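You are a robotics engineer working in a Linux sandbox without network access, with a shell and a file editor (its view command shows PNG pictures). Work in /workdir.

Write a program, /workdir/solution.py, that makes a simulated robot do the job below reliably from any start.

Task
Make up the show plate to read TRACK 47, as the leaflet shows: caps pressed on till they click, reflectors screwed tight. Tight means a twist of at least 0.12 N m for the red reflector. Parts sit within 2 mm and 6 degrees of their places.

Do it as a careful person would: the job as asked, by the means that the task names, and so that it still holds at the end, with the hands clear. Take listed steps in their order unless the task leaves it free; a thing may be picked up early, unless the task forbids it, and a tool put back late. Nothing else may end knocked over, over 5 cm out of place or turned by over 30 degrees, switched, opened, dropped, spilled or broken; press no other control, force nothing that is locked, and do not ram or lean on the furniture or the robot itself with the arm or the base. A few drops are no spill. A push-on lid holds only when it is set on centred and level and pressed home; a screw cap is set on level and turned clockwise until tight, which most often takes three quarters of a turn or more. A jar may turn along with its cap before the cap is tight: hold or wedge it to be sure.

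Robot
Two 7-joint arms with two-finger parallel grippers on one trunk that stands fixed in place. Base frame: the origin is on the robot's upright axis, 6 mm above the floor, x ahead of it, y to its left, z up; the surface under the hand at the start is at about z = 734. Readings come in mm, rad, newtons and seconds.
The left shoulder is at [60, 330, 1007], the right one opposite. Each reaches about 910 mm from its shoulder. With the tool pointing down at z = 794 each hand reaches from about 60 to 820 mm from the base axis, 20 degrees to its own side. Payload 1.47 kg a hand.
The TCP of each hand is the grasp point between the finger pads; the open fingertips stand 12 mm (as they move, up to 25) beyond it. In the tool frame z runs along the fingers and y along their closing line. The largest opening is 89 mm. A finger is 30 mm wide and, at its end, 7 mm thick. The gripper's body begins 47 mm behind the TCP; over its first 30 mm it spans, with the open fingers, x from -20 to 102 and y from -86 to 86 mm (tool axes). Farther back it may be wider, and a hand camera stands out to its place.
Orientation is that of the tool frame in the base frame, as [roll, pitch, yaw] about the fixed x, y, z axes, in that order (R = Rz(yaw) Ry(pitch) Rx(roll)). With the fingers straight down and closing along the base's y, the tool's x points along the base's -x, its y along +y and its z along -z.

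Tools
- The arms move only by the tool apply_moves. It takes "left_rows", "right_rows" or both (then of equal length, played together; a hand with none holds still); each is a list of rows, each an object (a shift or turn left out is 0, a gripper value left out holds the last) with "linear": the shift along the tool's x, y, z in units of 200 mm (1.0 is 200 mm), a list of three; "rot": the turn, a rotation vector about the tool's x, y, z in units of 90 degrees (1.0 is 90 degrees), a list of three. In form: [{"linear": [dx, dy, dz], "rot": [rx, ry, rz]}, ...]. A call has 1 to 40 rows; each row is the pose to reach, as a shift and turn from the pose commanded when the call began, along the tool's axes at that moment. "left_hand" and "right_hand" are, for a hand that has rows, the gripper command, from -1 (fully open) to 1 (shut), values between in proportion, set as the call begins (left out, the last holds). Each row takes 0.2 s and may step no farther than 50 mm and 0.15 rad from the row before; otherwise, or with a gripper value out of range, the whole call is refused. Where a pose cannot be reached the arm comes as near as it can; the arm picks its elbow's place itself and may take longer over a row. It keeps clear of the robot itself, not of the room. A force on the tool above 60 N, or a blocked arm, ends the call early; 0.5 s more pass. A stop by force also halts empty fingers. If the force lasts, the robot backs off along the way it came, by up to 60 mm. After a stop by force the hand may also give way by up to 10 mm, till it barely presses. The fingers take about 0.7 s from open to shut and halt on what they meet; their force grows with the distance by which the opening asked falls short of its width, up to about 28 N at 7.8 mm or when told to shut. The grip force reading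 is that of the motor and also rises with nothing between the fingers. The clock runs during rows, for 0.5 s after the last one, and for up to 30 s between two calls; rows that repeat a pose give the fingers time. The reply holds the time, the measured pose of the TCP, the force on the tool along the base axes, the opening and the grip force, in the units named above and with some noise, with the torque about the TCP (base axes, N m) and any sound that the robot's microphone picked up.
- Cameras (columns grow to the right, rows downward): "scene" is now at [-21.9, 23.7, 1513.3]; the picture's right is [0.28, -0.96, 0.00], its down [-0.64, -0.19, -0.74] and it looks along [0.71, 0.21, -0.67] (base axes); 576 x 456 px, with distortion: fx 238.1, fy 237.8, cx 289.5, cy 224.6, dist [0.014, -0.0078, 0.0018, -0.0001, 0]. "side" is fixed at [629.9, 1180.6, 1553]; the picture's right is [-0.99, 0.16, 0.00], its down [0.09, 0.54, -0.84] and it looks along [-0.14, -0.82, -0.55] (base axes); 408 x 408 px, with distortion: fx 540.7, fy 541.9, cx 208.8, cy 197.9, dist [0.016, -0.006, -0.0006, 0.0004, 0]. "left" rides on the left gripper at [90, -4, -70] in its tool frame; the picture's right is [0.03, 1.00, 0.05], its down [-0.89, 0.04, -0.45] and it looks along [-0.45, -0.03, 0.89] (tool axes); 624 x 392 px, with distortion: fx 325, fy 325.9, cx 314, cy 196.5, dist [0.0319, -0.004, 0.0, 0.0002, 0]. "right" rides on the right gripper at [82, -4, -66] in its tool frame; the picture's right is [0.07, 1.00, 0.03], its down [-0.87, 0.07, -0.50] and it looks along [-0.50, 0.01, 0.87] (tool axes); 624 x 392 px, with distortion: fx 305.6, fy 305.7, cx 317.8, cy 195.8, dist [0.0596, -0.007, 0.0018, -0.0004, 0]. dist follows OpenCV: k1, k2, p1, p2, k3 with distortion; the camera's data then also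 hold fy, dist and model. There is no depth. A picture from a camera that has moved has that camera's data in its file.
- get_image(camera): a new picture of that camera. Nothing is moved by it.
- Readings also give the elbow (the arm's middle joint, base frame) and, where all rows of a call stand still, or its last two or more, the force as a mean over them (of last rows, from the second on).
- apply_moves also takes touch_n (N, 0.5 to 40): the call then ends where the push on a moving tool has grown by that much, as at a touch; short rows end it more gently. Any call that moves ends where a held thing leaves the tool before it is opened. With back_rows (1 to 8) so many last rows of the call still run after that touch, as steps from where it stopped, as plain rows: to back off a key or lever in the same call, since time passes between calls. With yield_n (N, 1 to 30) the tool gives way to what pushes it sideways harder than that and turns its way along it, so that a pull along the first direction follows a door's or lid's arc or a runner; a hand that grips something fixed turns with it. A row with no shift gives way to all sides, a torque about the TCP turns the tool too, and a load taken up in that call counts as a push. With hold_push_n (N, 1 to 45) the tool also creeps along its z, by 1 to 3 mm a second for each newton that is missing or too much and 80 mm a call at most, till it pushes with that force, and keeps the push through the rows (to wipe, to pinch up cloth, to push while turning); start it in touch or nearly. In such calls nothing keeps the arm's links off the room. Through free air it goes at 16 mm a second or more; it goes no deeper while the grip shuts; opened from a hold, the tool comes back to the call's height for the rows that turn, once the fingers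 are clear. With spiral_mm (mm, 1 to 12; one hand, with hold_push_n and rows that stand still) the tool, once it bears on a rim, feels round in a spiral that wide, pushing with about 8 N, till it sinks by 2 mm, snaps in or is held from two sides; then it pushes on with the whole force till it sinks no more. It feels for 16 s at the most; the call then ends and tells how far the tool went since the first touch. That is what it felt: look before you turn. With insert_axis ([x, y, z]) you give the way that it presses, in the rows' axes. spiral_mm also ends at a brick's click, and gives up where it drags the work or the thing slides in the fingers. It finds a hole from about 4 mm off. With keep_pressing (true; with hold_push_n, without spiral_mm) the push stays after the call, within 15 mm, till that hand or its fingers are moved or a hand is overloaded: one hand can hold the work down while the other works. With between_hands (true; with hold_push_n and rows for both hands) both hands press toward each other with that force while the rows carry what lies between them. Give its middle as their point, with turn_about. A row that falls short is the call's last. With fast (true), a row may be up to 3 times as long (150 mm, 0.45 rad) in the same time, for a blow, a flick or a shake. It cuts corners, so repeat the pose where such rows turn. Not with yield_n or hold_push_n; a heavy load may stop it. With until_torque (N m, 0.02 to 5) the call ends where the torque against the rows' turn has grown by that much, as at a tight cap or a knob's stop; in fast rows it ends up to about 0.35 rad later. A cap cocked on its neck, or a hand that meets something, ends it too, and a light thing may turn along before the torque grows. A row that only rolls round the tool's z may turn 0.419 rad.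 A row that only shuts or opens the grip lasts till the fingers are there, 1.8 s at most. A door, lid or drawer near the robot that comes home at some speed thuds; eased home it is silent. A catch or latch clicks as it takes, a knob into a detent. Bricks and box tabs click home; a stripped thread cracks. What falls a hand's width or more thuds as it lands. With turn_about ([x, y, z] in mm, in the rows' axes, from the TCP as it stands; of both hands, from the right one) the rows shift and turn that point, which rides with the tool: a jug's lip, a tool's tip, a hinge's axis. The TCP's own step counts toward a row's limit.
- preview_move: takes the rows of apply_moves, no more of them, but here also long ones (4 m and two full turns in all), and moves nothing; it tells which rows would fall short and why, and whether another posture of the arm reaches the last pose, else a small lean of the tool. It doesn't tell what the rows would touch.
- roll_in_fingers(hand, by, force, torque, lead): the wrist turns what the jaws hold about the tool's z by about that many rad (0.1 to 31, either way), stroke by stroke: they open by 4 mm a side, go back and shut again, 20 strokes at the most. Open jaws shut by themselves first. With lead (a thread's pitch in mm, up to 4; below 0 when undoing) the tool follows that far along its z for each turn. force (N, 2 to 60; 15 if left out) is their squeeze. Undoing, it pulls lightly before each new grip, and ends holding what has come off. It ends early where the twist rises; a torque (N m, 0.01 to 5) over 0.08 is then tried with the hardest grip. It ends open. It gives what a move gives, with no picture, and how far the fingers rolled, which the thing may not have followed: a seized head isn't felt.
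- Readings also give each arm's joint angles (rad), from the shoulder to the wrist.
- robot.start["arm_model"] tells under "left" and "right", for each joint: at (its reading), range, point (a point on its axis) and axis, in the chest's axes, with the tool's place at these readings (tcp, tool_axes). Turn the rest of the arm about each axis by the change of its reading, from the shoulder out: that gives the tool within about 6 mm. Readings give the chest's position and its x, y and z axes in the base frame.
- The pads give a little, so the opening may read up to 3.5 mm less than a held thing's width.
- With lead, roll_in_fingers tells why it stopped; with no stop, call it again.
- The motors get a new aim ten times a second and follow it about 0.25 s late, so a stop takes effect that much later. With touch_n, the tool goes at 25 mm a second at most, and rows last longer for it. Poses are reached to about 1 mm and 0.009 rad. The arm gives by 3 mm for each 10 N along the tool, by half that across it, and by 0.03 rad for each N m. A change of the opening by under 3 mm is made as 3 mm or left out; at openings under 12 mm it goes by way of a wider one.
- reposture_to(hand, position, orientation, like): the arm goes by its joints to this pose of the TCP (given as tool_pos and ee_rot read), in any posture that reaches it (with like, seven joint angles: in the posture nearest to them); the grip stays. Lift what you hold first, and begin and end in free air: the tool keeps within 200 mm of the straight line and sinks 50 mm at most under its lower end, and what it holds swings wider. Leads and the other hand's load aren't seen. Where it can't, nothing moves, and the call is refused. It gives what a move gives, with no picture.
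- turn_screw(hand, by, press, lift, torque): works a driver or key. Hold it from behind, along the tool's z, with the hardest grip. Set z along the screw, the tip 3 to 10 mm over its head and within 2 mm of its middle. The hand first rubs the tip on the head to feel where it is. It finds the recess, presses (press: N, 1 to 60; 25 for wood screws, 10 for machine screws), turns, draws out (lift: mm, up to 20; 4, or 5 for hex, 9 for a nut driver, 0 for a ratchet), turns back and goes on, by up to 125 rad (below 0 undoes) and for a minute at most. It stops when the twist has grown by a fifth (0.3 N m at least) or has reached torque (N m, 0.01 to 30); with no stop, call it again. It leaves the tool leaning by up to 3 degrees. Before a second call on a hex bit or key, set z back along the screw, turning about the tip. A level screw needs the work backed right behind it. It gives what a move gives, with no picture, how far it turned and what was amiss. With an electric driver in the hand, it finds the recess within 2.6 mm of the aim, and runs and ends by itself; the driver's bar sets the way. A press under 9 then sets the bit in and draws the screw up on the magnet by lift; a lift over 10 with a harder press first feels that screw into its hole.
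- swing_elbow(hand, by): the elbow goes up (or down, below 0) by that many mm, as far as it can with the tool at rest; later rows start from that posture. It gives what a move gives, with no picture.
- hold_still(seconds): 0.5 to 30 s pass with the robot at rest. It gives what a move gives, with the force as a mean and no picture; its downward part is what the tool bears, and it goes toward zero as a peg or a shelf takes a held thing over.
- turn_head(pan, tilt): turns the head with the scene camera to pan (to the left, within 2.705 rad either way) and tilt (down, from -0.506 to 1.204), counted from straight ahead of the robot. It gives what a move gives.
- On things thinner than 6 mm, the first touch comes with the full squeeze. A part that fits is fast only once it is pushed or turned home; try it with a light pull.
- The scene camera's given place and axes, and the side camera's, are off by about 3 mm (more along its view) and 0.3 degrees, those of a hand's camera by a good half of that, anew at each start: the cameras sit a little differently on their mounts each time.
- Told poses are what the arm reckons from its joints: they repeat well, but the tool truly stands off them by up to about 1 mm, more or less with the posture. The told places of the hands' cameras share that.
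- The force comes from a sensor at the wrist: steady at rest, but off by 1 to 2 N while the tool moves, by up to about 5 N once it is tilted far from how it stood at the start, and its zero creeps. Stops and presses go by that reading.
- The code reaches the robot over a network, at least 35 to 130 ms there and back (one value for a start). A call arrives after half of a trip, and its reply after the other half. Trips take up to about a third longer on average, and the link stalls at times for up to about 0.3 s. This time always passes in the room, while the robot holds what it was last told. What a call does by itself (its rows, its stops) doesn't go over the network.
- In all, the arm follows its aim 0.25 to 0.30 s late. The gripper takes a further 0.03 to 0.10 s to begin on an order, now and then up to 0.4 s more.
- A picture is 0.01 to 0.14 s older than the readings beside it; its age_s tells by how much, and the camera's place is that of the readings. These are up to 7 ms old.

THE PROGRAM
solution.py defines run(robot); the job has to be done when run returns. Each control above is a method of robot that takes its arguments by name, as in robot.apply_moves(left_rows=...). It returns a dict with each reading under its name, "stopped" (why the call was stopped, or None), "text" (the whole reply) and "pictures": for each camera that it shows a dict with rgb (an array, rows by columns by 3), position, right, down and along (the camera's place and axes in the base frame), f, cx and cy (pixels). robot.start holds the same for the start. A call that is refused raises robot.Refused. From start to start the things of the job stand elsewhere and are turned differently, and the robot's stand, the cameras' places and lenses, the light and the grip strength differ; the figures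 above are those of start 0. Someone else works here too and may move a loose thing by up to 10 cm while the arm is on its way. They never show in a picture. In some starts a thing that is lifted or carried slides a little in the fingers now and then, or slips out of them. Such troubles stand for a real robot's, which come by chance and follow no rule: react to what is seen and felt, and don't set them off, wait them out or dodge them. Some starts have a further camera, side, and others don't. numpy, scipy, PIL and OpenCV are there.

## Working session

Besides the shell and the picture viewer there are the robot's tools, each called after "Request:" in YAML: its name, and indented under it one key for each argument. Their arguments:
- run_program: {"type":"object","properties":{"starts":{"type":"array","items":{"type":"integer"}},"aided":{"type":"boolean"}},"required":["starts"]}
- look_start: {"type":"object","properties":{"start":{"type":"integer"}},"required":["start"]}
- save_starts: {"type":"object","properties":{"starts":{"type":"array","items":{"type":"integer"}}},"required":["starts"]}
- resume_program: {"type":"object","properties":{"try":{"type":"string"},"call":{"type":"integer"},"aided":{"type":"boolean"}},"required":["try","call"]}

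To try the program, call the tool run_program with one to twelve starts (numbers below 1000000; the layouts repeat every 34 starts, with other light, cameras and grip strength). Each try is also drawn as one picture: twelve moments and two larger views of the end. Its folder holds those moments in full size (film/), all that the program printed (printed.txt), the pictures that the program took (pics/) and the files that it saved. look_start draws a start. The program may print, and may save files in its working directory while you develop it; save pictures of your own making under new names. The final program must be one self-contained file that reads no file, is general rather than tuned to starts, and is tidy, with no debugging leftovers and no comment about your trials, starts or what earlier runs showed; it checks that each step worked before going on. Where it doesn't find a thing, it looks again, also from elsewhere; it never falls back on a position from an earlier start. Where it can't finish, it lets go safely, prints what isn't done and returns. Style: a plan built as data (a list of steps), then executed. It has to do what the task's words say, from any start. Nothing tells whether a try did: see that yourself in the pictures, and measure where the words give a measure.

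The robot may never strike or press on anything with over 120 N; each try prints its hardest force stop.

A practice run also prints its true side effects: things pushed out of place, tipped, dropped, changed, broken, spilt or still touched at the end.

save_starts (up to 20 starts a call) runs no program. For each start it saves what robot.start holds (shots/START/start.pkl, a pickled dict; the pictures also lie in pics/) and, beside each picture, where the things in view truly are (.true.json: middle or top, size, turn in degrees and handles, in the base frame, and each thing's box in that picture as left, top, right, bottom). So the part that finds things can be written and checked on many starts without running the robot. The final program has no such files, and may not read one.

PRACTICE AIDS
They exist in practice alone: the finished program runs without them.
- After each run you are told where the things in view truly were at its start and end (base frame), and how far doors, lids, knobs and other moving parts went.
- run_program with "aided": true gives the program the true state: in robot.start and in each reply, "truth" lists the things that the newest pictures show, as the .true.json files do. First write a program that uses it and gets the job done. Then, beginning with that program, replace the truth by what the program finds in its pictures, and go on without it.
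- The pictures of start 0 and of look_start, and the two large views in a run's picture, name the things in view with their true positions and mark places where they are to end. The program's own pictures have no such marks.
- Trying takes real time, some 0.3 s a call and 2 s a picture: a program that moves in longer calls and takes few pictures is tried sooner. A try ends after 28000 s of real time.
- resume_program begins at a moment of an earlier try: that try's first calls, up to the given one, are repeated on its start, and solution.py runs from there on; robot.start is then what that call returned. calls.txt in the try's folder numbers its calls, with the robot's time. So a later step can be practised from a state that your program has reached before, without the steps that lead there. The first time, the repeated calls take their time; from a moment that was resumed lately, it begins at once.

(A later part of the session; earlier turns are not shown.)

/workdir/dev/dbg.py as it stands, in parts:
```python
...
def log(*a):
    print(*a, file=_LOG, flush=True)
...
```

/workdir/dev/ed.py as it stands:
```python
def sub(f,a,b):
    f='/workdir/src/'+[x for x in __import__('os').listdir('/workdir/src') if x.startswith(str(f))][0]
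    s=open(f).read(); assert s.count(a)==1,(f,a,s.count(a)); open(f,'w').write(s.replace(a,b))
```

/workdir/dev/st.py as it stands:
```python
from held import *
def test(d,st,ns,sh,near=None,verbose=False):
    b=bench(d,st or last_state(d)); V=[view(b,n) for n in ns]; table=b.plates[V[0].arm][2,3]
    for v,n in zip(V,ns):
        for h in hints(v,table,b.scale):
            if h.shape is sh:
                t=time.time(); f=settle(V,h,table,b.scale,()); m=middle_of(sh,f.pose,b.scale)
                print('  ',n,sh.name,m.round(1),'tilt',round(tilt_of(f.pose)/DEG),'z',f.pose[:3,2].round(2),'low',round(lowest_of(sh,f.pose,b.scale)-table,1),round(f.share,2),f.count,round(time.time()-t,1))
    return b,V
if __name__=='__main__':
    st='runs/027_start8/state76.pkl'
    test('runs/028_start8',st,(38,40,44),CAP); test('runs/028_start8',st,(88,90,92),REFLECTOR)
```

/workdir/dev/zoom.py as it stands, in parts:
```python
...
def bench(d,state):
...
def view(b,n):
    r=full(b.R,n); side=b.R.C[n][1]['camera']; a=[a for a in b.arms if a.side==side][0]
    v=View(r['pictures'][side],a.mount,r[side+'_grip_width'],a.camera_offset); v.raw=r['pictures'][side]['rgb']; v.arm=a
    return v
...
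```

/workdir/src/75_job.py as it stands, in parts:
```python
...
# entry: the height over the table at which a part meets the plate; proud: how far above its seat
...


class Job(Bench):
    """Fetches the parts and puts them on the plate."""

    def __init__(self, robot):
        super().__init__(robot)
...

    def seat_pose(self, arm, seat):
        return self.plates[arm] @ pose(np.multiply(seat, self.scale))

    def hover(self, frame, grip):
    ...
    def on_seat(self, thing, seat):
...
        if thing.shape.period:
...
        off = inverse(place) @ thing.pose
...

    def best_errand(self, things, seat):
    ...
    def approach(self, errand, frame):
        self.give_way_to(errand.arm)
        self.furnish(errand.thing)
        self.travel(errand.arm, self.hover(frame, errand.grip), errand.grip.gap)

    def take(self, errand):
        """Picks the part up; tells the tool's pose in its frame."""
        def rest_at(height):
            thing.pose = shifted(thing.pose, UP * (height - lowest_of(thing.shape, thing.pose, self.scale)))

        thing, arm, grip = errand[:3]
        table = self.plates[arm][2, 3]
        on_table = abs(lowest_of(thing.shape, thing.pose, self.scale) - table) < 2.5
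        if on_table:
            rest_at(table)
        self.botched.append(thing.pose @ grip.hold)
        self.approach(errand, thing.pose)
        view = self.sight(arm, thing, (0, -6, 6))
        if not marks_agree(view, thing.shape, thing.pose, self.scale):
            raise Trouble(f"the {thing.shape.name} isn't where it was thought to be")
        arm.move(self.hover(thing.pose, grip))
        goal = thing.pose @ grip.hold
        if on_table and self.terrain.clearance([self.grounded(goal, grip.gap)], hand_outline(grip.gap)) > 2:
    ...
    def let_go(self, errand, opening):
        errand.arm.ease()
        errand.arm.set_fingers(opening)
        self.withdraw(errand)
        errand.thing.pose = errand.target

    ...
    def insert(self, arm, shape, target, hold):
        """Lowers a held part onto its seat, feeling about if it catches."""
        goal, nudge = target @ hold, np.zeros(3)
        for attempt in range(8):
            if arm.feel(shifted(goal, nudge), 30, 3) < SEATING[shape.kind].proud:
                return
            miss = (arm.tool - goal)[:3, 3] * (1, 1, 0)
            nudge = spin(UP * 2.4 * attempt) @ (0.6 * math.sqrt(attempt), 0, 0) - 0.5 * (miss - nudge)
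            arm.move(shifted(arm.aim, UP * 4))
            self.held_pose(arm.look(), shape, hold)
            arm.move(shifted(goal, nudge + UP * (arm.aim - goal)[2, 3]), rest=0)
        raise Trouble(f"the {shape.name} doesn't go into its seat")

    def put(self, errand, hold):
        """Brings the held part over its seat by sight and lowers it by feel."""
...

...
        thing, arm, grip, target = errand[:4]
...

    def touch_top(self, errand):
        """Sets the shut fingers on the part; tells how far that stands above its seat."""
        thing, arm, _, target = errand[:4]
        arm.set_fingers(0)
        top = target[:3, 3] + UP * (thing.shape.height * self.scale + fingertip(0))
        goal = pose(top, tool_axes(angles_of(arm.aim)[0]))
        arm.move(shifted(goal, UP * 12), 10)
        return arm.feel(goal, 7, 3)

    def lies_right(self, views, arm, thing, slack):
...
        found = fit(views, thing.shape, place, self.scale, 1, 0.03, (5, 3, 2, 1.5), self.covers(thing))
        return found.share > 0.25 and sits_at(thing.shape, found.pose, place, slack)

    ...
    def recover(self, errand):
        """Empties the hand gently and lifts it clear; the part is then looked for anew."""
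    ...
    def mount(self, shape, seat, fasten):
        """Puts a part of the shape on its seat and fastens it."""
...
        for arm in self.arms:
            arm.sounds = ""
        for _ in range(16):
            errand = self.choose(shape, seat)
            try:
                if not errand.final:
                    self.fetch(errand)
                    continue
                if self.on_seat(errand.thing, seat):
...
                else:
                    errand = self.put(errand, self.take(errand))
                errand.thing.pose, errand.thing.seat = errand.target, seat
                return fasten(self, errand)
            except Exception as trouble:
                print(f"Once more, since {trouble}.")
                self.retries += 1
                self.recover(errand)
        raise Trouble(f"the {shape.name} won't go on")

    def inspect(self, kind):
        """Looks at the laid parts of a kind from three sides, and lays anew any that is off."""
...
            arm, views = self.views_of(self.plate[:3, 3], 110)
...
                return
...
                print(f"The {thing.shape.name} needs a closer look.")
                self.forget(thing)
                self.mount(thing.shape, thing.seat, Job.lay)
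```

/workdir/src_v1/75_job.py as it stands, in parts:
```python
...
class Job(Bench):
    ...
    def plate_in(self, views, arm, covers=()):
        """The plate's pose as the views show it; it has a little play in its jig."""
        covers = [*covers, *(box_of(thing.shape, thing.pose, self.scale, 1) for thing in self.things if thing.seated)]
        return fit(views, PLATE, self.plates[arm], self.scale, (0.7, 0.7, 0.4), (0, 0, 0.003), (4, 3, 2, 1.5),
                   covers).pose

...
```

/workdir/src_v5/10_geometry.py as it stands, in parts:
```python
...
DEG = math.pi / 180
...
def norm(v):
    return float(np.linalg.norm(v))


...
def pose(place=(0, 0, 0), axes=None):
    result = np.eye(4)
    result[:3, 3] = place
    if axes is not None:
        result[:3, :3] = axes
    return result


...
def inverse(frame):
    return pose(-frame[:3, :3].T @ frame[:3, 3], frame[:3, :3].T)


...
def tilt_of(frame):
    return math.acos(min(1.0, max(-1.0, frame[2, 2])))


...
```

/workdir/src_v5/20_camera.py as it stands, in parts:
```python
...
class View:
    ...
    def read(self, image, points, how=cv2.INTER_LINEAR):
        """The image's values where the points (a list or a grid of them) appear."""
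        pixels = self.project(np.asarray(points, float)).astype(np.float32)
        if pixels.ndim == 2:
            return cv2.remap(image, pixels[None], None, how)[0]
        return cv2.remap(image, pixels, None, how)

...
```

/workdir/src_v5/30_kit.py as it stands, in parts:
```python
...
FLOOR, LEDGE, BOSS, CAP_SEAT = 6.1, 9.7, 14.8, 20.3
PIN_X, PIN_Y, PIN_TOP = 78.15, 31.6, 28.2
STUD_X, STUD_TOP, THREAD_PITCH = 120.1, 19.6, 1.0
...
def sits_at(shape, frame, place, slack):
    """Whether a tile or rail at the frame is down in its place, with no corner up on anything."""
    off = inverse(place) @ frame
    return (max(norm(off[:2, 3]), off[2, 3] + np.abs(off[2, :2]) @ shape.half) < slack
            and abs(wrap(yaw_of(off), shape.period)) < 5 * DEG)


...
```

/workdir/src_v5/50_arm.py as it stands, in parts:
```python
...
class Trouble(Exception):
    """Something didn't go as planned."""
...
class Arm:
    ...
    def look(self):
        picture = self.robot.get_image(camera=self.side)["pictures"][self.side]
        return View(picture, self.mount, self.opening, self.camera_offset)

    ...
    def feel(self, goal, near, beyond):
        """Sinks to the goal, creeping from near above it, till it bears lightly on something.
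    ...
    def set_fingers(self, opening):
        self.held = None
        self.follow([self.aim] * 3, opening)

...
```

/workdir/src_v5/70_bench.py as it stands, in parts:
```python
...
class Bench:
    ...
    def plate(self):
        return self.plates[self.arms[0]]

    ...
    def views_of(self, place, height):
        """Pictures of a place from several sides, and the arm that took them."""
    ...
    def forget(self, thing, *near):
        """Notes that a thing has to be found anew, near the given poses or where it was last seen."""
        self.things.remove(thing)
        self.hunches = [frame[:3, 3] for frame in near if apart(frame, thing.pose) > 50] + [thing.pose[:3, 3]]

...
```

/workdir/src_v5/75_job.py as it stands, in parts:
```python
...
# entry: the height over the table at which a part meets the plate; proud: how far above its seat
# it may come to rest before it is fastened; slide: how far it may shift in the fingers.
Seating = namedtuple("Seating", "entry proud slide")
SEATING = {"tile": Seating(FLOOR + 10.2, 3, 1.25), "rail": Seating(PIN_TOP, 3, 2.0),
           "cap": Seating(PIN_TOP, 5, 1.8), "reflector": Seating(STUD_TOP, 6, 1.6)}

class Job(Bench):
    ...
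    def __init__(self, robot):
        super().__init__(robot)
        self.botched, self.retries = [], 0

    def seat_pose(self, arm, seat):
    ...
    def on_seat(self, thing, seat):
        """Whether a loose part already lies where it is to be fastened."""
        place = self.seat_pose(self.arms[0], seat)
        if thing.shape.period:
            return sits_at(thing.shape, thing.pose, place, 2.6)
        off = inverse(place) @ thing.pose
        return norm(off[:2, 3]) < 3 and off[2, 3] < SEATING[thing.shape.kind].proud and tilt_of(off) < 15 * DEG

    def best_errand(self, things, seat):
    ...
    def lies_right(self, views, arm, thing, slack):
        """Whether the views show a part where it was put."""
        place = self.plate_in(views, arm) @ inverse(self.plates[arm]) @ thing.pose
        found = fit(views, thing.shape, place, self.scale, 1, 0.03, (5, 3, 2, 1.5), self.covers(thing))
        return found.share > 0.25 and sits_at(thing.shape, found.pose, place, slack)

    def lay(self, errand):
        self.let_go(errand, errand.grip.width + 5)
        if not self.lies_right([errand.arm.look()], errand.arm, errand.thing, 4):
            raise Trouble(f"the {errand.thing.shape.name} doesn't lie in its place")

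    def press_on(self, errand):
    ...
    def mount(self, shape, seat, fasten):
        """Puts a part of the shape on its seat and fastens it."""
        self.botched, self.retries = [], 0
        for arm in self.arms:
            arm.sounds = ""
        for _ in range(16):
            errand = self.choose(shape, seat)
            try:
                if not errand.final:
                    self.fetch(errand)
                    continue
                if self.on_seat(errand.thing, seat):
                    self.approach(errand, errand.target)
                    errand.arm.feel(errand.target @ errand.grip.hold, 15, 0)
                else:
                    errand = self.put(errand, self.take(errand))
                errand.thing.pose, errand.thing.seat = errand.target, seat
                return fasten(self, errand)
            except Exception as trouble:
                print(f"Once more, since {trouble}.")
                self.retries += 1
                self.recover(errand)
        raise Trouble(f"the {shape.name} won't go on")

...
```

```bash
cd /workdir; cat dev/ed.py; cd dev && python3 - <<'P'
from ed import *
sub(75,'''# it may come to rest before it is fastened; slide: how far it may shift in the fingers.
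Seating = namedtuple("Seating", "entry proud slide")
SEATING = {"tile": Seating(FLOOR + 10.2, 3, 1.25), "rail": Seating(PIN_TOP, 3, 2.0),
           "cap": Seating(PIN_TOP, 5, 1.8), "reflector": Seating(STUD_TOP, 6, 1.6)}''',
'''# it may come to rest before it is fastened; slide: how far it may shift in the fingers; slack: how
# far off its seat it may seem in a picture.
Seating = namedtuple("Seating", "entry proud slide slack")
SEATING = {"tile": Seating(FLOOR + 10.2, 3, 1.25, 1.3), "rail": Seating(PIN_TOP, 3, 2.0, 4),
           "cap": Seating(PIN_TOP, 5, 1.8, 3), "reflector": Seating(STUD_TOP, 6, 1.6, 3)}''')
sub(75,'''        super().__init__(robot)
        self.botched, self.retries = [], 0
''','''        super().__init__(robot)
        self.botched, self.retries, self.reseats = [], 0, 0
''')
sub(75,'''        """Whether a loose part already lies where it is to be fastened."""
        place = self.seat_pose(self.arms[0], seat)
        if thing.shape.period:
            return sits_at(thing.shape, thing.pose, place, 2.6)
        off = inverse(place) @ thing.pose
        return norm(off[:2, 3]) < 3 and off[2, 3] < SEATING[thing.shape.kind].proud and tilt_of(off) < 15 * DEG
''','''        """Whether a loose part lies so nearly on its seat that it needn't be lifted."""
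        place, seating = self.seat_pose(self.arms[0], seat), SEATING[thing.shape.kind]
        if thing.shape.period:
            return self.reseats < 2 and sits_at(thing.shape, thing.pose, place, seating.proud)
        off = inverse(place) @ thing.pose
        return norm(off[:2, 3]) < seating.slack and off[2, 3] < seating.proud and tilt_of(off) < 15 * DEG
''')
sub(75,'''    def touch_top(self, errand):
''','''    def reseat(self, errand):
        """Lowers the fingers around a part that lies on its seat; they nudge a tile into its pocket."""
        thing, arm, grip, target = errand[:4]
        self.reseats += 1
        self.approach(errand, target)
        arm.feel(target @ grip.hold, 15, 0)
        if thing.shape.kind == "tile":
            arm.set_fingers(grip.width + 1)

    def touch_top(self, errand):
''')
sub(75,'''        """Whether the views show a part where it was put."""
        place = self.plate_in(views, arm) @ inverse(self.plates[arm]) @ thing.pose
''','''        """Whether the views show a part down on its seat."""
        place = self.plate_in(views, arm) @ pose(np.multiply(thing.seat, self.scale))
''')
sub(75,'''        self.let_go(errand, errand.grip.width + 5)
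        if not self.lies_right([errand.arm.look()], errand.arm, errand.thing, 4):
            raise Trouble(f"the {errand.thing.shape.name} doesn't lie in its place")
''','''        thing, arm, grip = errand[:3]
        self.let_go(errand, grip.width + 5)
        if not self.lies_right([arm.look()], arm, thing, SEATING[thing.shape.kind].slack + 0.05 * self.retries):
            raise Trouble(f"the {thing.shape.name} doesn't lie in its place")
''')
sub(75,'''        self.botched, self.retries = [], 0
''','''        self.botched, self.retries, self.reseats = [], 0, 0
''')
sub(75,'''                    self.approach(errand, errand.target)
                    errand.arm.feel(errand.target @ errand.grip.hold, 15, 0)
''','''                    self.reseat(errand)
''')
sub(75,'''        arm, views = self.views_of(self.plate[:3, 3], 110)
        for thing in [thing for thing in self.things if thing.seat and thing.shape.kind == kind
                      and not self.lies_right(views, arm, thing, 2.6)]:
            print(f"The {thing.shape.name} needs a closer look.")
            self.forget(thing)
            self.mount(thing.shape, thing.seat, Job.lay)
''','''        for _ in range(2):
            arm, views = self.views_of(self.plate[:3, 3], 110)
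            doubtful = [thing for thing in self.things if thing.seat and thing.shape.kind == kind
                        and not self.lies_right(views, arm, thing, 2.3)]
            if not doubtful:
                return
            for thing in doubtful:
                print(f"The {thing.shape.name} needs a closer look.")
                self.forget(thing)
                self.mount(thing.shape, thing.seat, Job.lay)
''')
P
cd /workdir; diff src_v5/75_job.py src/75_job.py | head -100; awk '/^== tile R/{c++} c==1' runs/052_start865103/log.txt | sed -n 42,75p | cut -c1-170; sed -n 155,180p runs/052_start865103/calls.txt; grep -n "^   #32[6-9]" runs/052_start865103/log.txt; sed -n 364,372p runs/052_start865103/calls.txt
```

```text
def sub(f,a,b):
    f='/workdir/src/'+[x for x in __import__('os').listdir('/workdir/src') if x.startswith(str(f))][0]
    s=open(f).read(); assert s.count(a)==1,(f,a,s.count(a)); open(f,'w').write(s.replace(a,b))
8,11c8,12
< # it may come to rest before it is fastened; slide: how far it may shift in the fingers.
< Seating = namedtuple("Seating", "entry proud slide")
< SEATING = {"tile": Seating(FLOOR + 10.2, 3, 1.25), "rail": Seating(PIN_TOP, 3, 2.0),
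<            "cap": Seating(PIN_TOP, 5, 1.8), "reflector": Seating(STUD_TOP, 6, 1.6)}
---
> # it may come to rest before it is fastened; slide: how far it may shift in the fingers; slack: how
> # far off its seat it may seem in a picture.
> Seating = namedtuple("Seating", "entry proud slide slack")
> SEATING = {"tile": Seating(FLOOR + 10.2, 3, 1.25, 1.3), "rail": Seating(PIN_TOP, 3, 2.0, 4),
>            "cap": Seating(PIN_TOP, 5, 1.8, 3), "reflector": Seating(STUD_TOP, 6, 1.6, 3)}
19c20
<         self.botched, self.retries = [], 0
---
>         self.botched, self.retries, self.reseats = [], 0, 0
81,82c82,83
<         """Whether a loose part already lies where it is to be fastened."""
<         place = self.seat_pose(self.arms[0], seat)
---
>         """Whether a loose part lies so nearly on its seat that it needn't be lifted."""
>         place, seating = self.seat_pose(self.arms[0], seat), SEATING[thing.shape.kind]
84c85
<             return sits_at(thing.shape, thing.pose, place, 2.6)
---
>             return self.reseats < 2 and sits_at(thing.shape, thing.pose, place, seating.proud)
86c87
<         return norm(off[:2, 3]) < 3 and off[2, 3] < SEATING[thing.shape.kind].proud and tilt_of(off) < 15 * DEG
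---
>         return norm(off[:2, 3]) < seating.slack and off[2, 3] < seating.proud and tilt_of(off) < 15 * DEG
229a231,239
>     def reseat(self, errand):
>         """Lowers the fingers around a part that lies on its seat; they nudge a tile into its pocket."""
>         thing, arm, grip, target = errand[:4]
>         self.reseats += 1
>         self.approach(errand, target)
>         arm.feel(target @ grip.hold, 15, 0)
>         if thing.shape.kind == "tile":
>             arm.set_fingers(grip.width + 1)
> 
240,241c250,251
<         """Whether the views show a part where it was put."""
<         place = self.plate_in(views, arm) @ inverse(self.plates[arm]) @ thing.pose
---
>         """Whether the views show a part down on its seat."""
>         place = self.plate_in(views, arm) @ pose(np.multiply(thing.seat, self.scale))
246,248c256,259
<         self.let_go(errand, errand.grip.width + 5)
<         if not self.lies_right([errand.arm.look()], errand.arm, errand.thing, 4):
<             raise Trouble(f"the {errand.thing.shape.name} doesn't lie in its place")
---
>         thing, arm, grip = errand[:3]
>         self.let_go(errand, grip.width + 5)
>         if not self.lies_right([arm.look()], arm, thing, SEATING[thing.shape.kind].slack + 0.05 * self.retries):
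>             raise Trouble(f"the {thing.shape.name} doesn't lie in its place")
297c308
<         self.botched, self.retries = [], 0
---
>         self.botched, self.retries, self.reseats = [], 0, 0
307,308c318
<                     self.approach(errand, errand.target)
<                     errand.arm.feel(errand.target @ errand.grip.hold, 15, 0)
---
>                     self.reseat(errand)
321,326c331,340
<         arm, views = self.views_of(self.plate[:3, 3], 110)
<         for thing in [thing for thing in self.things if thing.seat and thing.shape.kind == kind
<                       and not self.lies_right(views, arm, thing, 2.6)]:
<             print(f"The {thing.shape.name} needs a closer look.")
<             self.forget(thing)
<             self.mount(thing.shape, thing.seat, Job.lay)
---
>         for _ in range(2):
>             arm, views = self.views_of(self.plate[:3, 3], 110)
>             doubtful = [thing for thing in self.things if thing.seat and thing.shape.kind == kind
>                         and not self.lies_right(views, arm, thing, 2.3)]
>             if not doubtful:
>                 return
>             for thing in doubtful:
>                 print(f"The {thing.shape.name} needs a closer look.")
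>                 self.forget(thing)
>                 self.mount(thing.shape, thing.seat, Job.lay)
   #133 231.7 apply l 17  [604.6, 122.7, 809.0] F[0.2, -0.1, 0.0] Tz-0.01 w38.9 q3=258.0 row 17: the held thing left the tool; the commanded pose is now the measured one
!! TROUBLE the part slipped from the left hand 
   #134 233.2 apply l 3 {'left_hand': -0.28} [604.7, 122.7, 809.1] F[0.1, -0.1, 0.0] Tz-0.01 w56.9 q3=258.0 
   #135 234.4 apply l 3  [605.1, 122.4, 823.9] F[0.3, -0.2, 0.1] Tz0.0 w56.9 q3=259.8 
  >look_about [604. 126. 781.]
   #136 235.6 repos l 0  [605.1, 122.8, 824.1] F[0.1, 0.4, 0.1] Tz-0.01 w56.9 q3=228.3 
   #137 237.6 apply l 7  [611.1, 146.0, 889.2] F[-0.2, -0.2, 0.0] Tz-0.01 w56.9 q3=254.1 
   #138 pic
   #139 241.7 apply l 17  [584.9, 133.3, 889.9] F[0.0, 0.0, 0.0] Tz0.0 w56.9 q3=235.1 
   #140 pic
   #141 245.2 apply l 14  [595.1, 109.7, 889.4] F[0.0, 0.0, 0.0] Tz0.0 w56.9 q3=199.2 
   #142 246.5 repos l 0  [594.5, 109.8, 889.7] F[0.1, 0.4, 0.0] Tz0.0 w56.9 q3=236.2 
   #143 247.7 apply l 3  [596.3, 106.1, 889.7] F[0.2, -0.1, 0.2] Tz0.0 w56.9 q3=231.0 
   #144 pic
  settle tile R [607.36 125.75 746.93] [  0.    0.  -83.1] low 7.3 share 0.95/699
  settle tile R [607.35 125.75 746.93] [  0.    0.  -83.1] low 7.3 share 0.95/699
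  settle tile R [607.35 125.75 746.93] [  0.    0.  -83.1] low 7.3 share 0.95/699
 = found [('tile R', '[607.36 125.75 746.93] [  0.    0.  -83.1]')] glimpses []
 = take tile R left STAGE [607.36 125.75 746.93] [  0.    0.  -83.1] grip [ 0. 24.  0.] [10.  0. 32.] -> [515.92  53.21 739.72] [-0.1  0.1  6.4]
   #145 252.1 apply l 8 {'left_hand': -0.24} [606.7, 131.8, 813.3] F[0.4, 0.4, 0.0] Tz-0.03 w56.9 q3=259.1 
   #146 pic
  sight9 tile 0.61 [0.22 0.63 0.06] [ 0.  0. -4.] at [608.  125.6 747. ]
   #147 253.3 apply l 2  [607.4, 131.3, 813.3] F[0.1, 0.4, 0.1] Tz-0.01 w56.9 q3=260.0 
   #148 255.3 apply l 7 {'touch_n': 2.5} [608.5, 115.6, 787.0] F[0.1, 0.3, 0.1] Tz-0.01 w56.9 q3=251.1 
   #149 257.7 apply l 9 {'touch_n': 2.5} [608.8, 115.8, 778.4] F[0.2, 0.4, 0.2] Tz-0.02 w56.9 q3=250.0 
  gap[take] tile -0.44
   #150 pic
  sight1 tile 0.46 [-0.15  0.08  0.06] [ 0.  0. -2.] at [608.1 125.8 747.1]
   #151 258.8 apply l 2  [608.5, 115.9, 778.3] F[0.4, 0.4, 0.2] Tz-0.02 w56.9 q3=251.0 
   #152 260.5 apply l 3 {'left_hand': 0.12} [608.5, 115.8, 778.5] F[0.2, 0.4, 0.8] Tz-0.02 w46.4 q3=251.0 
!! TROUBLE the left fingers shut to 46 mm, not 43 
   #153 261.9 apply l 3 {'left_hand': -0.24} [608.5, 115.8, 778.4] F[0.4, 0.4, 0.2] Tz-0.02 w55.1 q3=251.0 
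   #154 263.5 apply l 5  [608.0, 131.8, 813.7] F[0.3, 0.2, 0.0] Tz-0.02 w55.1 q3=260.9 
  >look_about [608. 126. 747.]
155 271.0 s apply_moves
156 271.0 s get_image
157 275.1 s apply_moves
158 275.1 s get_image
159 279.2 s apply_moves
160 279.2 s get_image
161 287.6 s apply_moves
162 289.2 s apply_moves
163 293.0 s apply_moves
164 293.8 s apply_moves
165 295.2 s apply_moves
166 296.8 s apply_moves
167 296.9 s get_image
168 301.3 s apply_moves
169 301.4 s get_image
170 302.5 s apply_moves
171 304.9 s apply_moves
172 306.9 s apply_moves
173 307.9 s apply_moves
174 308.0 s get_image
175 309.1 s apply_moves
176 310.7 s apply_moves
177 312.6 s apply_moves
178 313.9 s reposture_to
179 318.1 s apply_moves
180 318.2 s get_image
445:   #326 534.1 apply l 3 {'left_hand': -0.08} [622.3, -34.8, 774.7] F[0.1, -0.3, 0.2] Tz0.01 w47.5 q3=161.2 
446:   #327 535.7 apply l 5  [622.6, -34.3, 809.3] F[0.1, -0.1, 0.0] Tz0.01 w47.5 q3=165.9 
447:   #328 pic
451:   #329 536.7 repos l 0  [622.6, -34.3, 809.3] F[0.2, 0.0, 0.0] Tz0.01 w47.5 q3=165.9 
364 603.9 s apply_moves
365 604.0 s get_image
366 605.2 s apply_moves
367 608.9 s apply_moves
368 609.9 s apply_moves
369 610.9 s apply_moves
370 611.0 s get_image
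371 611.8 s apply_moves
372 613.6 s apply_moves
```

```bash
cd /workdir && cat runs/049_start973003/printed.txt; W=170 dev/E 049_start973003 | awk '/^== rail/{p=1} /^== cap/{p=0} p'; dev/R 052_start865103 135 2 2 'job.hunches=[np.array([604.,126,781])]'
```

```text
Once more, since the rail doesn't lie in its place.
Done: the plate reads TRACK 47.
== rail (0, 31.6, 9.7) call 325
 = take rail right STAGE [740.18 -111.51 749.28] [0. 0. -106.3] grip [0. -8. 0.] [3. 0. 28.] -> [537.13 -73.29 749.86] [-0. 0. -84.2]
 sight9 rail 1.00 [-0.96 0.4 0.03] [0. 0. 0.1] at [740.8 -110.7 749.8]
 gap[touch_table] rail 0.49
 sight1 rail 0.95 [1.23 -0.06 0.05] [0. 0. 0.] at [740.4 -111.9 749.9]
 gap[set_down] rail -0.35
 = take rail right final [537.13 -73.29 749.86] [-0. 0. -84.2] grip [0. -0. 0.] [0. 0. 29.] -> [656.64 -61.23 759.] [-0. 0. -84.2]
 sight9 rail 1.00 [-0.98 -0.57 0.] [0. 0. -0.1] at [536.5 -72.4 749.8]
 gap[touch_table] rail -0.00
 sight1 rail 0.88 [1.01 -0.25 0.07] [0. 0. -0.] at [536.3 -73.4 749.4]
 gap[insert] rail 0.02
 fit[lies_right] rail share 0.94/136 d [-1. -0.69 0.78] [0.4 0.5 -0.] at [656.1 -60.5 759.6] s0.9487 
== rail (0, -31.6, 9.7) call 366
 = take rail right STAGE [803.64 -69.34 749.29] [0. 0. -85.9] grip [0. -16. 11.] [83. -4. 32.] -> [537.13 -73.29 749.86] [-0. 0. -84.2]
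 sight9 rail 0.98 [-0.4 0.22 0.] [0. 0. 0.1] at [803.8 -68.9 749.8]
 gap[touch_table] rail -0.11
 sight1 rail 0.89 [0.45 0.04 0.03] [0. 0. -0.] at [803.9 -69.4 749.2]
 gap[set_down] rail -0.84
 = take rail right final [537.13 -73.29 749.86] [-0. 0. -84.2] grip [0. -0. 0.] [0. 0. 29.] -> [596.98 -67.25 759.03] [-0. 0. -84.2]
 sight9 rail 1.00 [-1.21 -0.09 -0.] [0. 0. -0.8] at [536.9 -72.1 749.8]
 gap[touch_table] rail 0.27
 sight1 rail 0.88 [1.21 -0.04 0.02] [-0. 0. -0.] at [537. -73.3 749.6]
 gap[insert] rail 4.03
 fit[lies_right] rail share 0.92/136 d [-0.03 -0.25 2.75] [0.8 -1.5 0.] at [596.7 -67.3 761.8] s0.9487 
!! TROUBLE the rail doesn't lie in its place 
 >look_about [597. -67. 759.]
 settle rail [597.43 -67.19 762.03] [5.8 -1.5 -84.3] low 8.7 share 0.92/381
 = found [('rail', '[597.74 -67.57 761.51] [5.9 -1.6 -84.3]')] glimpses []
 = take rail left STAGE [597.74 -67.57 761.51] [5.9 -1.6 -84.3] grip [0. -0. 6.] [0. -2. 28.] -> [537.42 -73.72 749.35] [-0. -0. -84.2]
 sight9 rail 0.86 [-0.95 -0.05 0.05] [-0. 0. 0.] at [597.6 -66.6 761.5]
 gap[take] rail 1.21
 sight1 rail 0.77 [0.41 0.04 0.07] [0. 0. -0.1] at [597.7 -67. 761.6]
 gap[set_down] rail 0.48
 = take rail left final [537.42 -73.72 749.35] [-0. -0. -84.2] grip [180. -0. 0.] [0. 0. 29.] -> [597.27 -67.62 758.53] [-0. -0. -84.2]
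 sight9 rail 0.95 [0.96 -0.32 -0.06] [0. 0. -0.1] at [537.2 -74.7 749.3]
 gap[touch_table] rail -0.08
 sight1 rail 0.87 [0.02 -0.23 0.06] [0. 0. 0.] at [537. -74.7 749.3]
 gap[insert] rail 1.17
 fit[lies_right] rail share 0.89/122 d [0.76 1.1 1.13] [-0.2 -0.5 -0.1] at [597.4 -68.8 759.4] s0.9487 
== inspect rail call 460
 fit[lies_right] rail share 0.85/412 d [-0.49 0.32 -0.76] [0.4 -0.2 -0.1] at [657.1 -61. 758.2] s0.9487 
 fit[lies_right] rail share 0.85/473 d [0.29 0.9 -0.25] [-0.6 -0. -0.] at [597.6 -68.3 758.1] s0.9487 
1897 solution.py
```

Request:
resume_program:
  try: "052_start865103"
  call: 135

```text
start 865103: the program ran to its end; ended at 307 s after 43 calls; force stops 0; side effects: none; picture: runs/053_start865103/film.png
truly, at the start (base frame, mm): letter t tile middle [742.0, 379.0, 744.0], turned -40.0 degrees; letter r tile middle [615.0, 472.0, 744.0], turned -91.0 degrees; letter a tile middle [399.0, 428.0, 744.0], turned -177.0 degrees; letter c tile middle [690.0, 444.0, 744.0], turned -65.0 degrees; letter k tile middle [815.0, 394.0, 744.0], turned 15.0 degrees; figure four tile middle [700.0, 188.0, 744.0], turned 35.0 degrees; figure seven tile middle [450.0, 57.0, 744.0], turned 180.0 degrees; clamp rail middle [749.0, -34.0, 744.0], turned 101.0 degrees; clamp rail middle [389.0, 260.0, 744.0], turned 100.0 degrees; black push cap middle [554.0, -207.0, 745.0], turned -136.0 degrees; black push cap middle [685.0, -178.0, 745.0], turned -80.0 degrees; black push cap middle [695.0, 61.0, 745.0], turned -132.0 degrees; black push cap middle [585.0, -217.0, 745.0], turned -95.0 degrees; red reflector middle [468.0, 0.0, 748.0], turned 83.0 degrees; red reflector middle [409.0, -83.0, 748.0], turned 124.0 degrees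; figure one tile middle [524.0, 321.0, 744.0], turned -139.0 degrees
truly, at the end (base frame, mm): letter t tile middle [601.0, 154.0, 751.0], turned -84.0 degrees; letter r tile middle [604.0, 125.0, 751.0], turned -84.0 degrees; letter a tile middle [607.0, 97.0, 751.0], turned -84.0 degrees; letter c tile middle [690.0, 444.0, 744.0], turned -65.0 degrees; letter k tile middle [815.0, 394.0, 744.0], turned 15.0 degrees; figure four tile middle [700.0, 188.0, 744.0], turned 35.0 degrees; figure seven tile middle [450.0, 57.0, 744.0], turned 180.0 degrees; clamp rail middle [749.0, -34.0, 744.0], turned 101.0 degrees; clamp rail middle [389.0, 260.0, 744.0], turned 100.0 degrees; black push cap middle [554.0, -207.0, 745.0], turned -136.0 degrees; black push cap middle [685.0, -178.0, 745.0], turned -80.0 degrees; black push cap middle [695.0, 61.0, 745.0], turned -132.0 degrees; black push cap middle [585.0, -217.0, 745.0], turned -95.0 degrees; red reflector middle [468.0, 0.0, 748.0], turned 83.0 degrees; red reflector middle [409.0, -83.0, 748.0], turned 124.0 degrees; figure one tile middle [524.0, 321.0, 744.0], turned -139.0 degrees
Done: the plate reads TRACK 47.
```

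```bash
cd /workdir && sed -n 1,34p runs/053_start865103/log.txt | cut -c1-150; sed -i 's/Seating(PIN_TOP, 3, 2.0, 4),/Seating(PIN_TOP, 3, 2.0, 4.5),/' src/75_job.py; dev/R 052_start865103 328 8 2 'pass'
```

```text
   #1 pic
   #2 pic
== tile R (-61.55, 0, 6.1) call 2
  >look_about [604. 126. 781.]
   #3 235.9 repos l 0  [604.8, 123.1, 823.2] F[-0.1, 0.4, 0.3] Tz0.0 w56.9 q3=228.1 
   #4 237.9 apply l 7  [610.7, 145.0, 890.1] F[-0.1, -0.3, -0.1] Tz0.0 w56.9 q3=253.1 
   #5 pic
   #6 242.0 apply l 17  [584.6, 133.1, 889.4] F[0.2, -0.3, 0.1] Tz-0.01 w56.9 q3=234.1 
   #7 pic
   #8 245.5 apply l 14  [594.7, 110.7, 889.0] F[0.3, 0.2, 0.1] Tz-0.01 w56.9 q3=199.0 
   #9 246.8 repos l 0  [595.2, 110.4, 889.8] F[0.0, 0.0, -0.1] Tz0.0 w56.9 q3=237.1 
   #10 248.0 apply l 3  [596.5, 106.7, 890.1] F[-0.2, -0.1, 0.0] Tz0.01 w56.9 q3=231.9 
   #11 pic
  settle tile R [607.33 125.84 746.51] [  0.    0.  -83.1] low 6.9 share 0.95/699
  settle tile R [607.32 125.84 746.51] [  0.    0.  -83.1] low 6.9 share 0.94/699
  settle tile R [607.32 125.84 746.51] [  0.    0.  -83.1] low 6.9 share 0.95/699
 = found [('tile R', '[607.33 125.84 746.51] [  0.    0.  -83.1]')] glimpses []
   #12 255.9 apply l 27 {'left_hand': -0.28} [604.9, 123.0, 809.4] F[0.1, 0.1, 0.3] Tz0.0 w56.9 q3=274.2 
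   #13 257.5 apply l 5 {'touch_n': 2.5} [604.7, 122.4, 788.2] F[0.0, 0.1, 0.3] Tz0.0 w56.9 q3=271.1 
   #14 261.4 apply l 16 {'touch_n': 2.5} [604.5, 122.7, 773.6] F[0.1, 0.0, 0.3] Tz0.0 w56.9 q3=266.1 
  gap[reseat] tile 0.09
   #15 262.8 apply l 3 {'left_hand': 0.01} [604.6, 122.7, 773.6] F[0.5, -0.1, 0.3] Tz0.0 w43.6 q3=266.1 
   #16 263.6 apply l 1  [604.7, 122.6, 774.9] F[0.0, -0.1, -0.1] Tz0.0 w43.6 q3=266.0 
   #17 265.0 apply l 3 {'left_hand': -0.08} [604.7, 122.6, 774.9] F[-0.1, -0.2, 0.2] Tz0.0 w47.5 q3=266.0 
   #18 266.6 apply l 5  [604.6, 122.3, 809.6] F[0.1, 0.1, 0.2] Tz0.0 w47.5 q3=271.1 
   #19 pic
  fit[plate_in] plate share 0.70/183 d [ 0.42 -0.11  0.17] [ 0.   0.  -0.1] at [611.3  63.5 739.8] s1.0106 
  fit[lies_right] tile R share 0.71/233 d [ 0.15 -0.25 -0.04] [-0.2 -0.3  0.2] at [604.2 125.1 745.8] s1.0106 
== tile A (-33.25, 0, 6.1) call 19
 = take tile A left final [398.98 426.34 739.6 ] [   0.     0.  -177.2] grip [ 0. -0.  0.] [ 3.  0. 28.] -> [607.6   97.32 745.74] [ -0.1  -0.1 -83.6]
   #20 271.0 apply l 17 {'left_hand': -0.28} [396.1, 425.8, 809.3] F[0.1, -0.2, 0.1] Tz-0.01 w56.9 q3=344.1 
   #21 pic
  sight9 tile 0.85 [-0.67 -1.4  -0.04] [ 0.   0.  -0.1] at [399.6 427.8 739.6]
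   #22 272.2 apply l 2  [396.2, 427.3, 809.0] F[0.2, -0.1, 0.0] Tz-0.01 w56.9 q3=344.1 
1897 solution.py
```

Request:
resume_program:
  try: "052_start865103"
  call: 328

```text
start 865103: the program ran to its end; ended at 2083 s after 1186 calls; force stops 0; side effects: none; picture: runs/054_start865103/film.png
truly, at the start (base frame, mm): letter t tile middle [742.0, 379.0, 744.0], turned -40.0 degrees; letter r tile middle [615.0, 472.0, 744.0], turned -91.0 degrees; letter a tile middle [399.0, 428.0, 744.0], turned -177.0 degrees; letter c tile middle [690.0, 444.0, 744.0], turned -65.0 degrees; letter k tile middle [815.0, 394.0, 744.0], turned 15.0 degrees; figure four tile middle [700.0, 188.0, 744.0], turned 35.0 degrees; figure seven tile middle [450.0, 57.0, 744.0], turned 180.0 degrees; clamp rail middle [749.0, -34.0, 744.0], turned 101.0 degrees; clamp rail middle [389.0, 260.0, 744.0], turned 100.0 degrees; black push cap middle [554.0, -207.0, 745.0], turned -136.0 degrees; black push cap middle [685.0, -178.0, 745.0], turned -80.0 degrees; black push cap middle [695.0, 61.0, 745.0], turned -132.0 degrees; black push cap middle [585.0, -217.0, 745.0], turned -95.0 degrees; red reflector middle [468.0, 0.0, 748.0], turned 83.0 degrees; red reflector middle [409.0, -83.0, 748.0], turned 124.0 degrees; figure one tile middle [524.0, 321.0, 744.0], turned -139.0 degrees
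truly, at the end (base frame, mm): letter t tile middle [602.0, 154.0, 751.0], turned -84.0 degrees; letter r tile middle [607.0, 126.0, 753.0], turned -84.0 degrees; letter a tile middle [608.0, 97.0, 751.0], turned -84.0 degrees; letter c tile middle [515.0, 53.0, 744.0], turned 6.0 degrees; letter k tile middle [629.0, 60.0, 754.0], turned -73.0 degrees; figure four tile middle [619.0, 2.0, 751.0], turned -84.0 degrees; figure seven tile middle [622.0, -26.0, 751.0], turned -84.0 degrees; clamp rail middle [749.0, -34.0, 744.0], turned 101.0 degrees; clamp rail middle [389.0, 260.0, 744.0], turned 100.0 degrees; black push cap middle [554.0, -207.0, 745.0], turned -136.0 degrees; black push cap middle [685.0, -178.0, 745.0], turned -80.0 degrees; black push cap middle [695.0, 61.0, 745.0], turned -132.0 degrees; black push cap middle [585.0, -217.0, 745.0], turned -95.0 degrees; red reflector middle [468.0, 0.0, 748.0], turned 83.0 degrees; red reflector middle [409.0, -83.0, 748.0], turned 124.0 degrees; figure one tile middle [524.0, 321.0, 744.0], turned -139.0 degrees
The tile 4 needs a closer look.
The tile C needs a closer look.
Once more, since the tile C doesn't go into its seat.
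Once more, since the tile C doesn't go into its seat.
Once more, since the tile C doesn't go into its seat.
Once more, since the tile C doesn't go into its seat.
Once more, since the tile C doesn't go into its seat.
Once more, since the tile C doesn't go into its seat.
Once more, since the tile C doesn't go into its seat.
Once more, since the tile C doesn't go into its seat.
Once more, since the tile C doesn't go into its seat.
Once more, since the tile C doesn't go into its seat.
Once more, since the tile C doesn't go into its seat.
Once more, since the tile C doesn't go into its seat.
Once more, since the tile C doesn't go into its seat.
Once more, since the tile C doesn't go into its seat.
Once more, since the tile C doesn't go into its seat.
Once more, since the tile C doesn't go into its seat.
Stopped, since the tile C won't go on. Not done: check the tiles; lay the top clamp rail over its pins.
```

```bash
cd /workdir; W=170 dev/E 054_start865103 | head -60; ls runs/054_start865103/pics | grep png | head -8; ls runs/054_start865103/film; cat > dev/t31.py <<'P'
from st import *
d='runs/054_start865103'
b=bench(d,'runs/052_start865103/state328.pkl')
ns=[int(x) for x in re.findall(r'#(\d+) pic',open(d+'/log.txt').read())][2:5]
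cv2.imwrite('dev/z31.png',np.hstack([view(b,n).raw[...,::-1] for n in ns]))
P
python3 dev/t31.py
```

```text
== inspect tile call 1
 fit[lies_right] tile 4 share 0.17/392 d [-0.51 0.59 1.17] [-0. -0.4 -0.] at [618.6 2.9 747.1] s1.0106 
 fit[lies_right] tile T share 0.89/269 d [-0.35 -0.08 0.12] [-0.6 0.2 0.2] at [600.9 154.8 745.9] s1.0106 
 fit[lies_right] tile C share 0.19/630 d [-1.05 0.2 0.33] [0.1 -1.3 -0.] at [610.7 70.2 746.2] s1.0106 
 fit[lies_right] tile A share 0.95/576 d [0.5 -0.42 0.25] [-0.4 0.3 0.] at [607. 97. 746.1] s1.0106 
 fit[lies_right] tile K share 0.13/633 d [-0.17 0.54 0.96] [-0.2 0.2 0.2] at [614.3 41. 746.8] s1.0106 
 fit[lies_right] tile 7 share 0.84/190 d [-0.67 -0.21 0.33] [-0.3 0.3 -0.2] at [620.9 -25.4 746.3] s1.0106 
 fit[lies_right] tile R share 0.85/519 d [0.01 2.23 1.61] [2. 0.3 0.5] at [606.5 126.2 747.4] s1.0106 
== tile 4 (61.55, 0, 6.1) call 10
 >look_about [619. 2. 746.]
 settle tile 4 [580.99 82.55 755.76] [-178.4 8.5 6.3] low 3.4 share 0.32/234
 = found [('tile C', '[525.22 53.18 739.6] [0. 0. -2.2]'), ('rail', '[750.18 -42.54 739.6] [0. 0. -78.9]'), ('tile 4', '[723.1 116.61 739.02] [0. 0. 35.7]')] glimpses []
 = take tile 4 left final [723.1 116.61 739.02] [0. 0. 35.7] grip [180. -0. 0.] [-3. 0. 28.] -> [618.28 2.11 745.83] [-0.1 -0.1 -83.6]
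 sight9 tile 0.78 [0.95 -0.3 -0.02] [0. 0. 0.1] at [724. 116.9 739.6]
 gap[touch_table] tile 0.11
 sight1 tile 0.65 [0.45 0.09 -0.06] [0. 0. 0.2] at [724.4 117.3 739.7]
 gap[insert] tile 0.30
 fit[lies_right] tile 4 share 0.76/172 d [-0.08 0.32 0.03] [0. -0.5 -0.] at [618.5 2.4 746.] s1.0106 
== tile C (-4.95, 0, 6.1) call 38
 = take tile C left final [525.22 53.18 739.6] [0. 0. -2.2] grip [180. -0. 0.] [3. 0. 28.] -> [610.79 68.89 745.76] [-0.1 -0.1 -83.6]
 sight9 tile 0.88 [0.33 0.16 -0.03] [0. 0. -0.1] at [525.6 53.3 739.6]
 gap[touch_table] tile 0.09
 sight1 tile 0.66 [0.49 0.01 -0.09] [0. 0. -0.] at [526. 53.3 739.5]
 gap[insert] tile 14.03
 gap[insert] tile 14.03
 gap[insert] tile 14.13
 gap[insert] tile 14.03
 gap[insert] tile 14.13
 gap[insert] tile 13.93
 gap[insert] tile 14.13
 gap[insert] tile 13.93
!! TROUBLE the tile C doesn't go into its seat 
 gap[set_down] tile -0.22
 >look_about [516. 53. 740.]
 settle tile C [514.36 52.77 739.98] [0. 0. 6.5] low 0.4 share 0.98/630
 = found [('tile C', '[514.36 52.77 739.98] [0. 0. 6.5]')] glimpses []
 = take tile C left final [514.36 52.77 739.98] [0. 0. 6.5] grip [180. -0. 0.] [3. 0. 28.] -> [610.79 68.89 745.76] [-0.1 -0.1 -83.6]
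 sight9 tile 0.89 [0.76 0.17 -0.02] [0. 0. -0.1] at [515.1 53. 739.6]
 gap[touch_table] tile -0.09
 sight1 tile 0.69 [0.22 -0.05 -0.05] [0. 0. -0.2] at [515.3 53. 739.5]
 gap[insert] tile 13.78
 gap[insert] tile 13.78
 gap[insert] tile 13.88
 gap[insert] tile 13.78
 gap[insert] tile 13.98
 gap[insert] tile 13.88
 gap[insert] tile 13.98
 gap[insert] tile 13.98
!! TROUBLE the tile C doesn't go into its seat 
 gap[set_down] tile -0.22
 >look_about [516. 53. 740.]
 settle tile C [515.26 52.82 739.85] [0. 0. 6.7] low 0.2 share 0.97/630
 = found [('tile C', '[515.26 52.82 739.85] [0. 0. 6.7]')] glimpses []
 = take tile C left final [515.26 52.82 739.85] [0. 0. 6.7] grip [180. -0. 0.] [3. 0. 28.] -> [610.79 68.89 745.76] [-0.1 -0.1 -83.6]
 sight9 tile 0.89 [0.67 -0.08 -0.01] [0. 0. -0.1] at [515.9 52.8 739.6]
 gap[touch_table] tile 0.01
 sight1 tile 0.69 [0.41 -0.03 -0.04] [0. 0. -0.2] at [516.4 52.8 739.6]
 gap[insert] tile 13.97
 gap[insert] tile 14.07
 gap[insert] tile 13.97
1000_left.png
1002_left.png
1004_left.png
1006_left.png
1011_left.png
1018_left.png
1020_left.png
1025_left.png
00_233s.png
01_293s.png
02_362s.png
03_424s.png
04_523s.png
05_652s.png
06_807s.png
07_993s.png
08_1227s.png
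09_1434s.png
10_1762s.png
11_2083s.png
```

View /workdir/dev/z31.png

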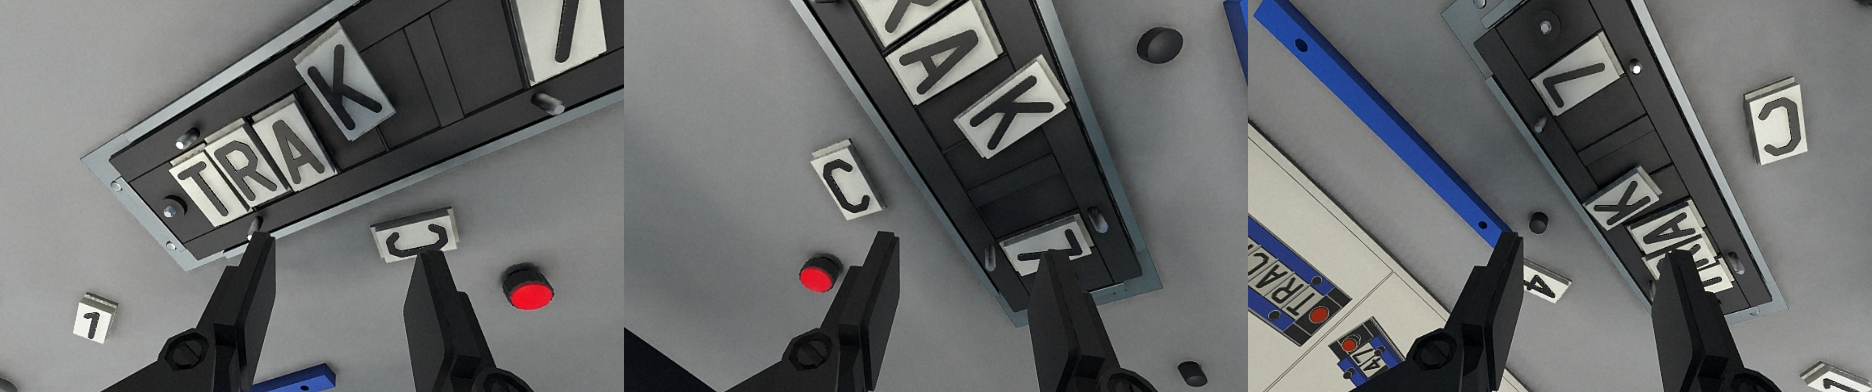

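```bash
cd /workdir; cd dev && python3 - <<'P'
from ed import *
sub(75,'''

class Job(Bench):''','''

class Blocked(Trouble):
    """Something keeps a part from its seat."""


class Job(Bench):''')
sub(75,'''raise Trouble(f"the {shape.name} doesn't go into its seat")''','''raise Blocked(f"the {shape.name} doesn't go into its seat")''')
sub(75,'''                self.recover(errand)
        raise''','''                self.recover(errand)
                if isinstance(trouble, Blocked) and fasten is Job.lay:
                    self.inspect("tile")
        raise''')
sub(75,'''        for _ in range(2):
            arm, views = self.views_of(self.plate[:3, 3], 110)
            doubtful = [thing for thing in self.things if thing.seat and thing.shape.kind == kind
                        and not self.lies_right(views, arm, thing, 2.3)]
            if not doubtful:
                return
            for thing in doubtful:
                print(f"The {thing.shape.name} needs a closer look.")
                self.forget(thing)
                self.mount(thing.shape, thing.seat, Job.lay)
''','''        redone = []
        while True:
            arm, views = self.views_of(self.plate[:3, 3], 110)
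            doubtful = next((thing for thing in self.things if thing.seat and thing.shape.kind == kind
                             and redone.count(thing.seat) < 2 and not self.lies_right(views, arm, thing, 2.3)), None)
            if doubtful is None:
                return
            print(f"The {doubtful.shape.name} needs a closer look.")
            redone.append(doubtful.seat)
            self.forget(doubtful)
            self.mount(doubtful.shape, doubtful.seat, Job.lay)
''')
P
cd /workdir; grep -n "Job.lay\|lay" dev/dbg.py; dev/R 052_start865103 328 8 2 'pass'
```

```text
1904 solution.py
```

Request:
resume_program:
  try: "052_start865103"
  call: 328

```text
start 865103: the program ran to its end; ended at 2211 s after 1163 calls; force stops 0; side effects: none; picture: runs/055_start865103/film.png
truly, at the start (base frame, mm): letter t tile middle [742.0, 379.0, 744.0], turned -40.0 degrees; letter r tile middle [615.0, 472.0, 744.0], turned -91.0 degrees; letter a tile middle [399.0, 428.0, 744.0], turned -177.0 degrees; letter c tile middle [690.0, 444.0, 744.0], turned -65.0 degrees; letter k tile middle [815.0, 394.0, 744.0], turned 15.0 degrees; figure four tile middle [700.0, 188.0, 744.0], turned 35.0 degrees; figure seven tile middle [450.0, 57.0, 744.0], turned 180.0 degrees; clamp rail middle [749.0, -34.0, 744.0], turned 101.0 degrees; clamp rail middle [389.0, 260.0, 744.0], turned 100.0 degrees; black push cap middle [554.0, -207.0, 745.0], turned -136.0 degrees; black push cap middle [685.0, -178.0, 745.0], turned -80.0 degrees; black push cap middle [695.0, 61.0, 745.0], turned -132.0 degrees; black push cap middle [585.0, -217.0, 745.0], turned -95.0 degrees; red reflector middle [468.0, 0.0, 748.0], turned 83.0 degrees; red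 reflector middle [409.0, -83.0, 748.0], turned 124.0 degrees; figure one tile middle [524.0, 321.0, 744.0], turned -139.0 degrees
truly, at the end (base frame, mm): letter t tile middle [601.0, 154.0, 751.0], turned -84.0 degrees; letter r tile middle [604.0, 125.0, 751.0], turned -84.0 degrees; letter a tile middle [607.0, 97.0, 751.0], turned -84.0 degrees; letter c tile middle [515.0, 53.0, 744.0], turned 6.0 degrees; letter k tile middle [613.0, 40.0, 751.0], turned -84.0 degrees; figure four tile middle [618.0, 2.0, 751.0], turned -84.0 degrees; figure seven tile middle [621.0, -26.0, 751.0], turned -84.0 degrees; clamp rail middle [749.0, -34.0, 744.0], turned 101.0 degrees; clamp rail middle [389.0, 260.0, 744.0], turned 100.0 degrees; black push cap middle [554.0, -207.0, 745.0], turned -136.0 degrees; black push cap middle [685.0, -178.0, 745.0], turned -80.0 degrees; black push cap middle [695.0, 61.0, 745.0], turned -132.0 degrees; black push cap middle [585.0, -217.0, 745.0], turned -95.0 degrees; red reflector middle [468.0, 0.0, 748.0], turned 83.0 degrees; red reflector middle [409.0, -83.0, 748.0], turned 124.0 degrees; figure one tile middle [524.0, 321.0, 744.0], turned -139.0 degrees
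The tile 4 needs a closer look.
The tile C needs a closer look.
Once more, since the part slipped from the left hand.
Once more, since the tile C doesn't go into its seat.
The tile K needs a closer look.
The tile R needs a closer look.
Once more, since the tile C doesn't go into its seat.
Once more, since the tile C doesn't go into its seat.
Once more, since the tile C doesn't go into its seat.
Once more, since the tile C doesn't go into its seat.
Once more, since the tile C doesn't go into its seat.
Once more, since the tile C doesn't go into its seat.
Once more, since the tile C doesn't go into its seat.
Once more, since the tile C doesn't go into its seat.
Once more, since the tile C doesn't go into its seat.
Once more, since the tile C doesn't go into its seat.
Once more, since the tile C doesn't go into its seat.
Once more, since the tile C doesn't go into its seat.
Stopped, since the tile C won't go on. Not done: check the tiles; lay the top clamp rail over its pins.
```

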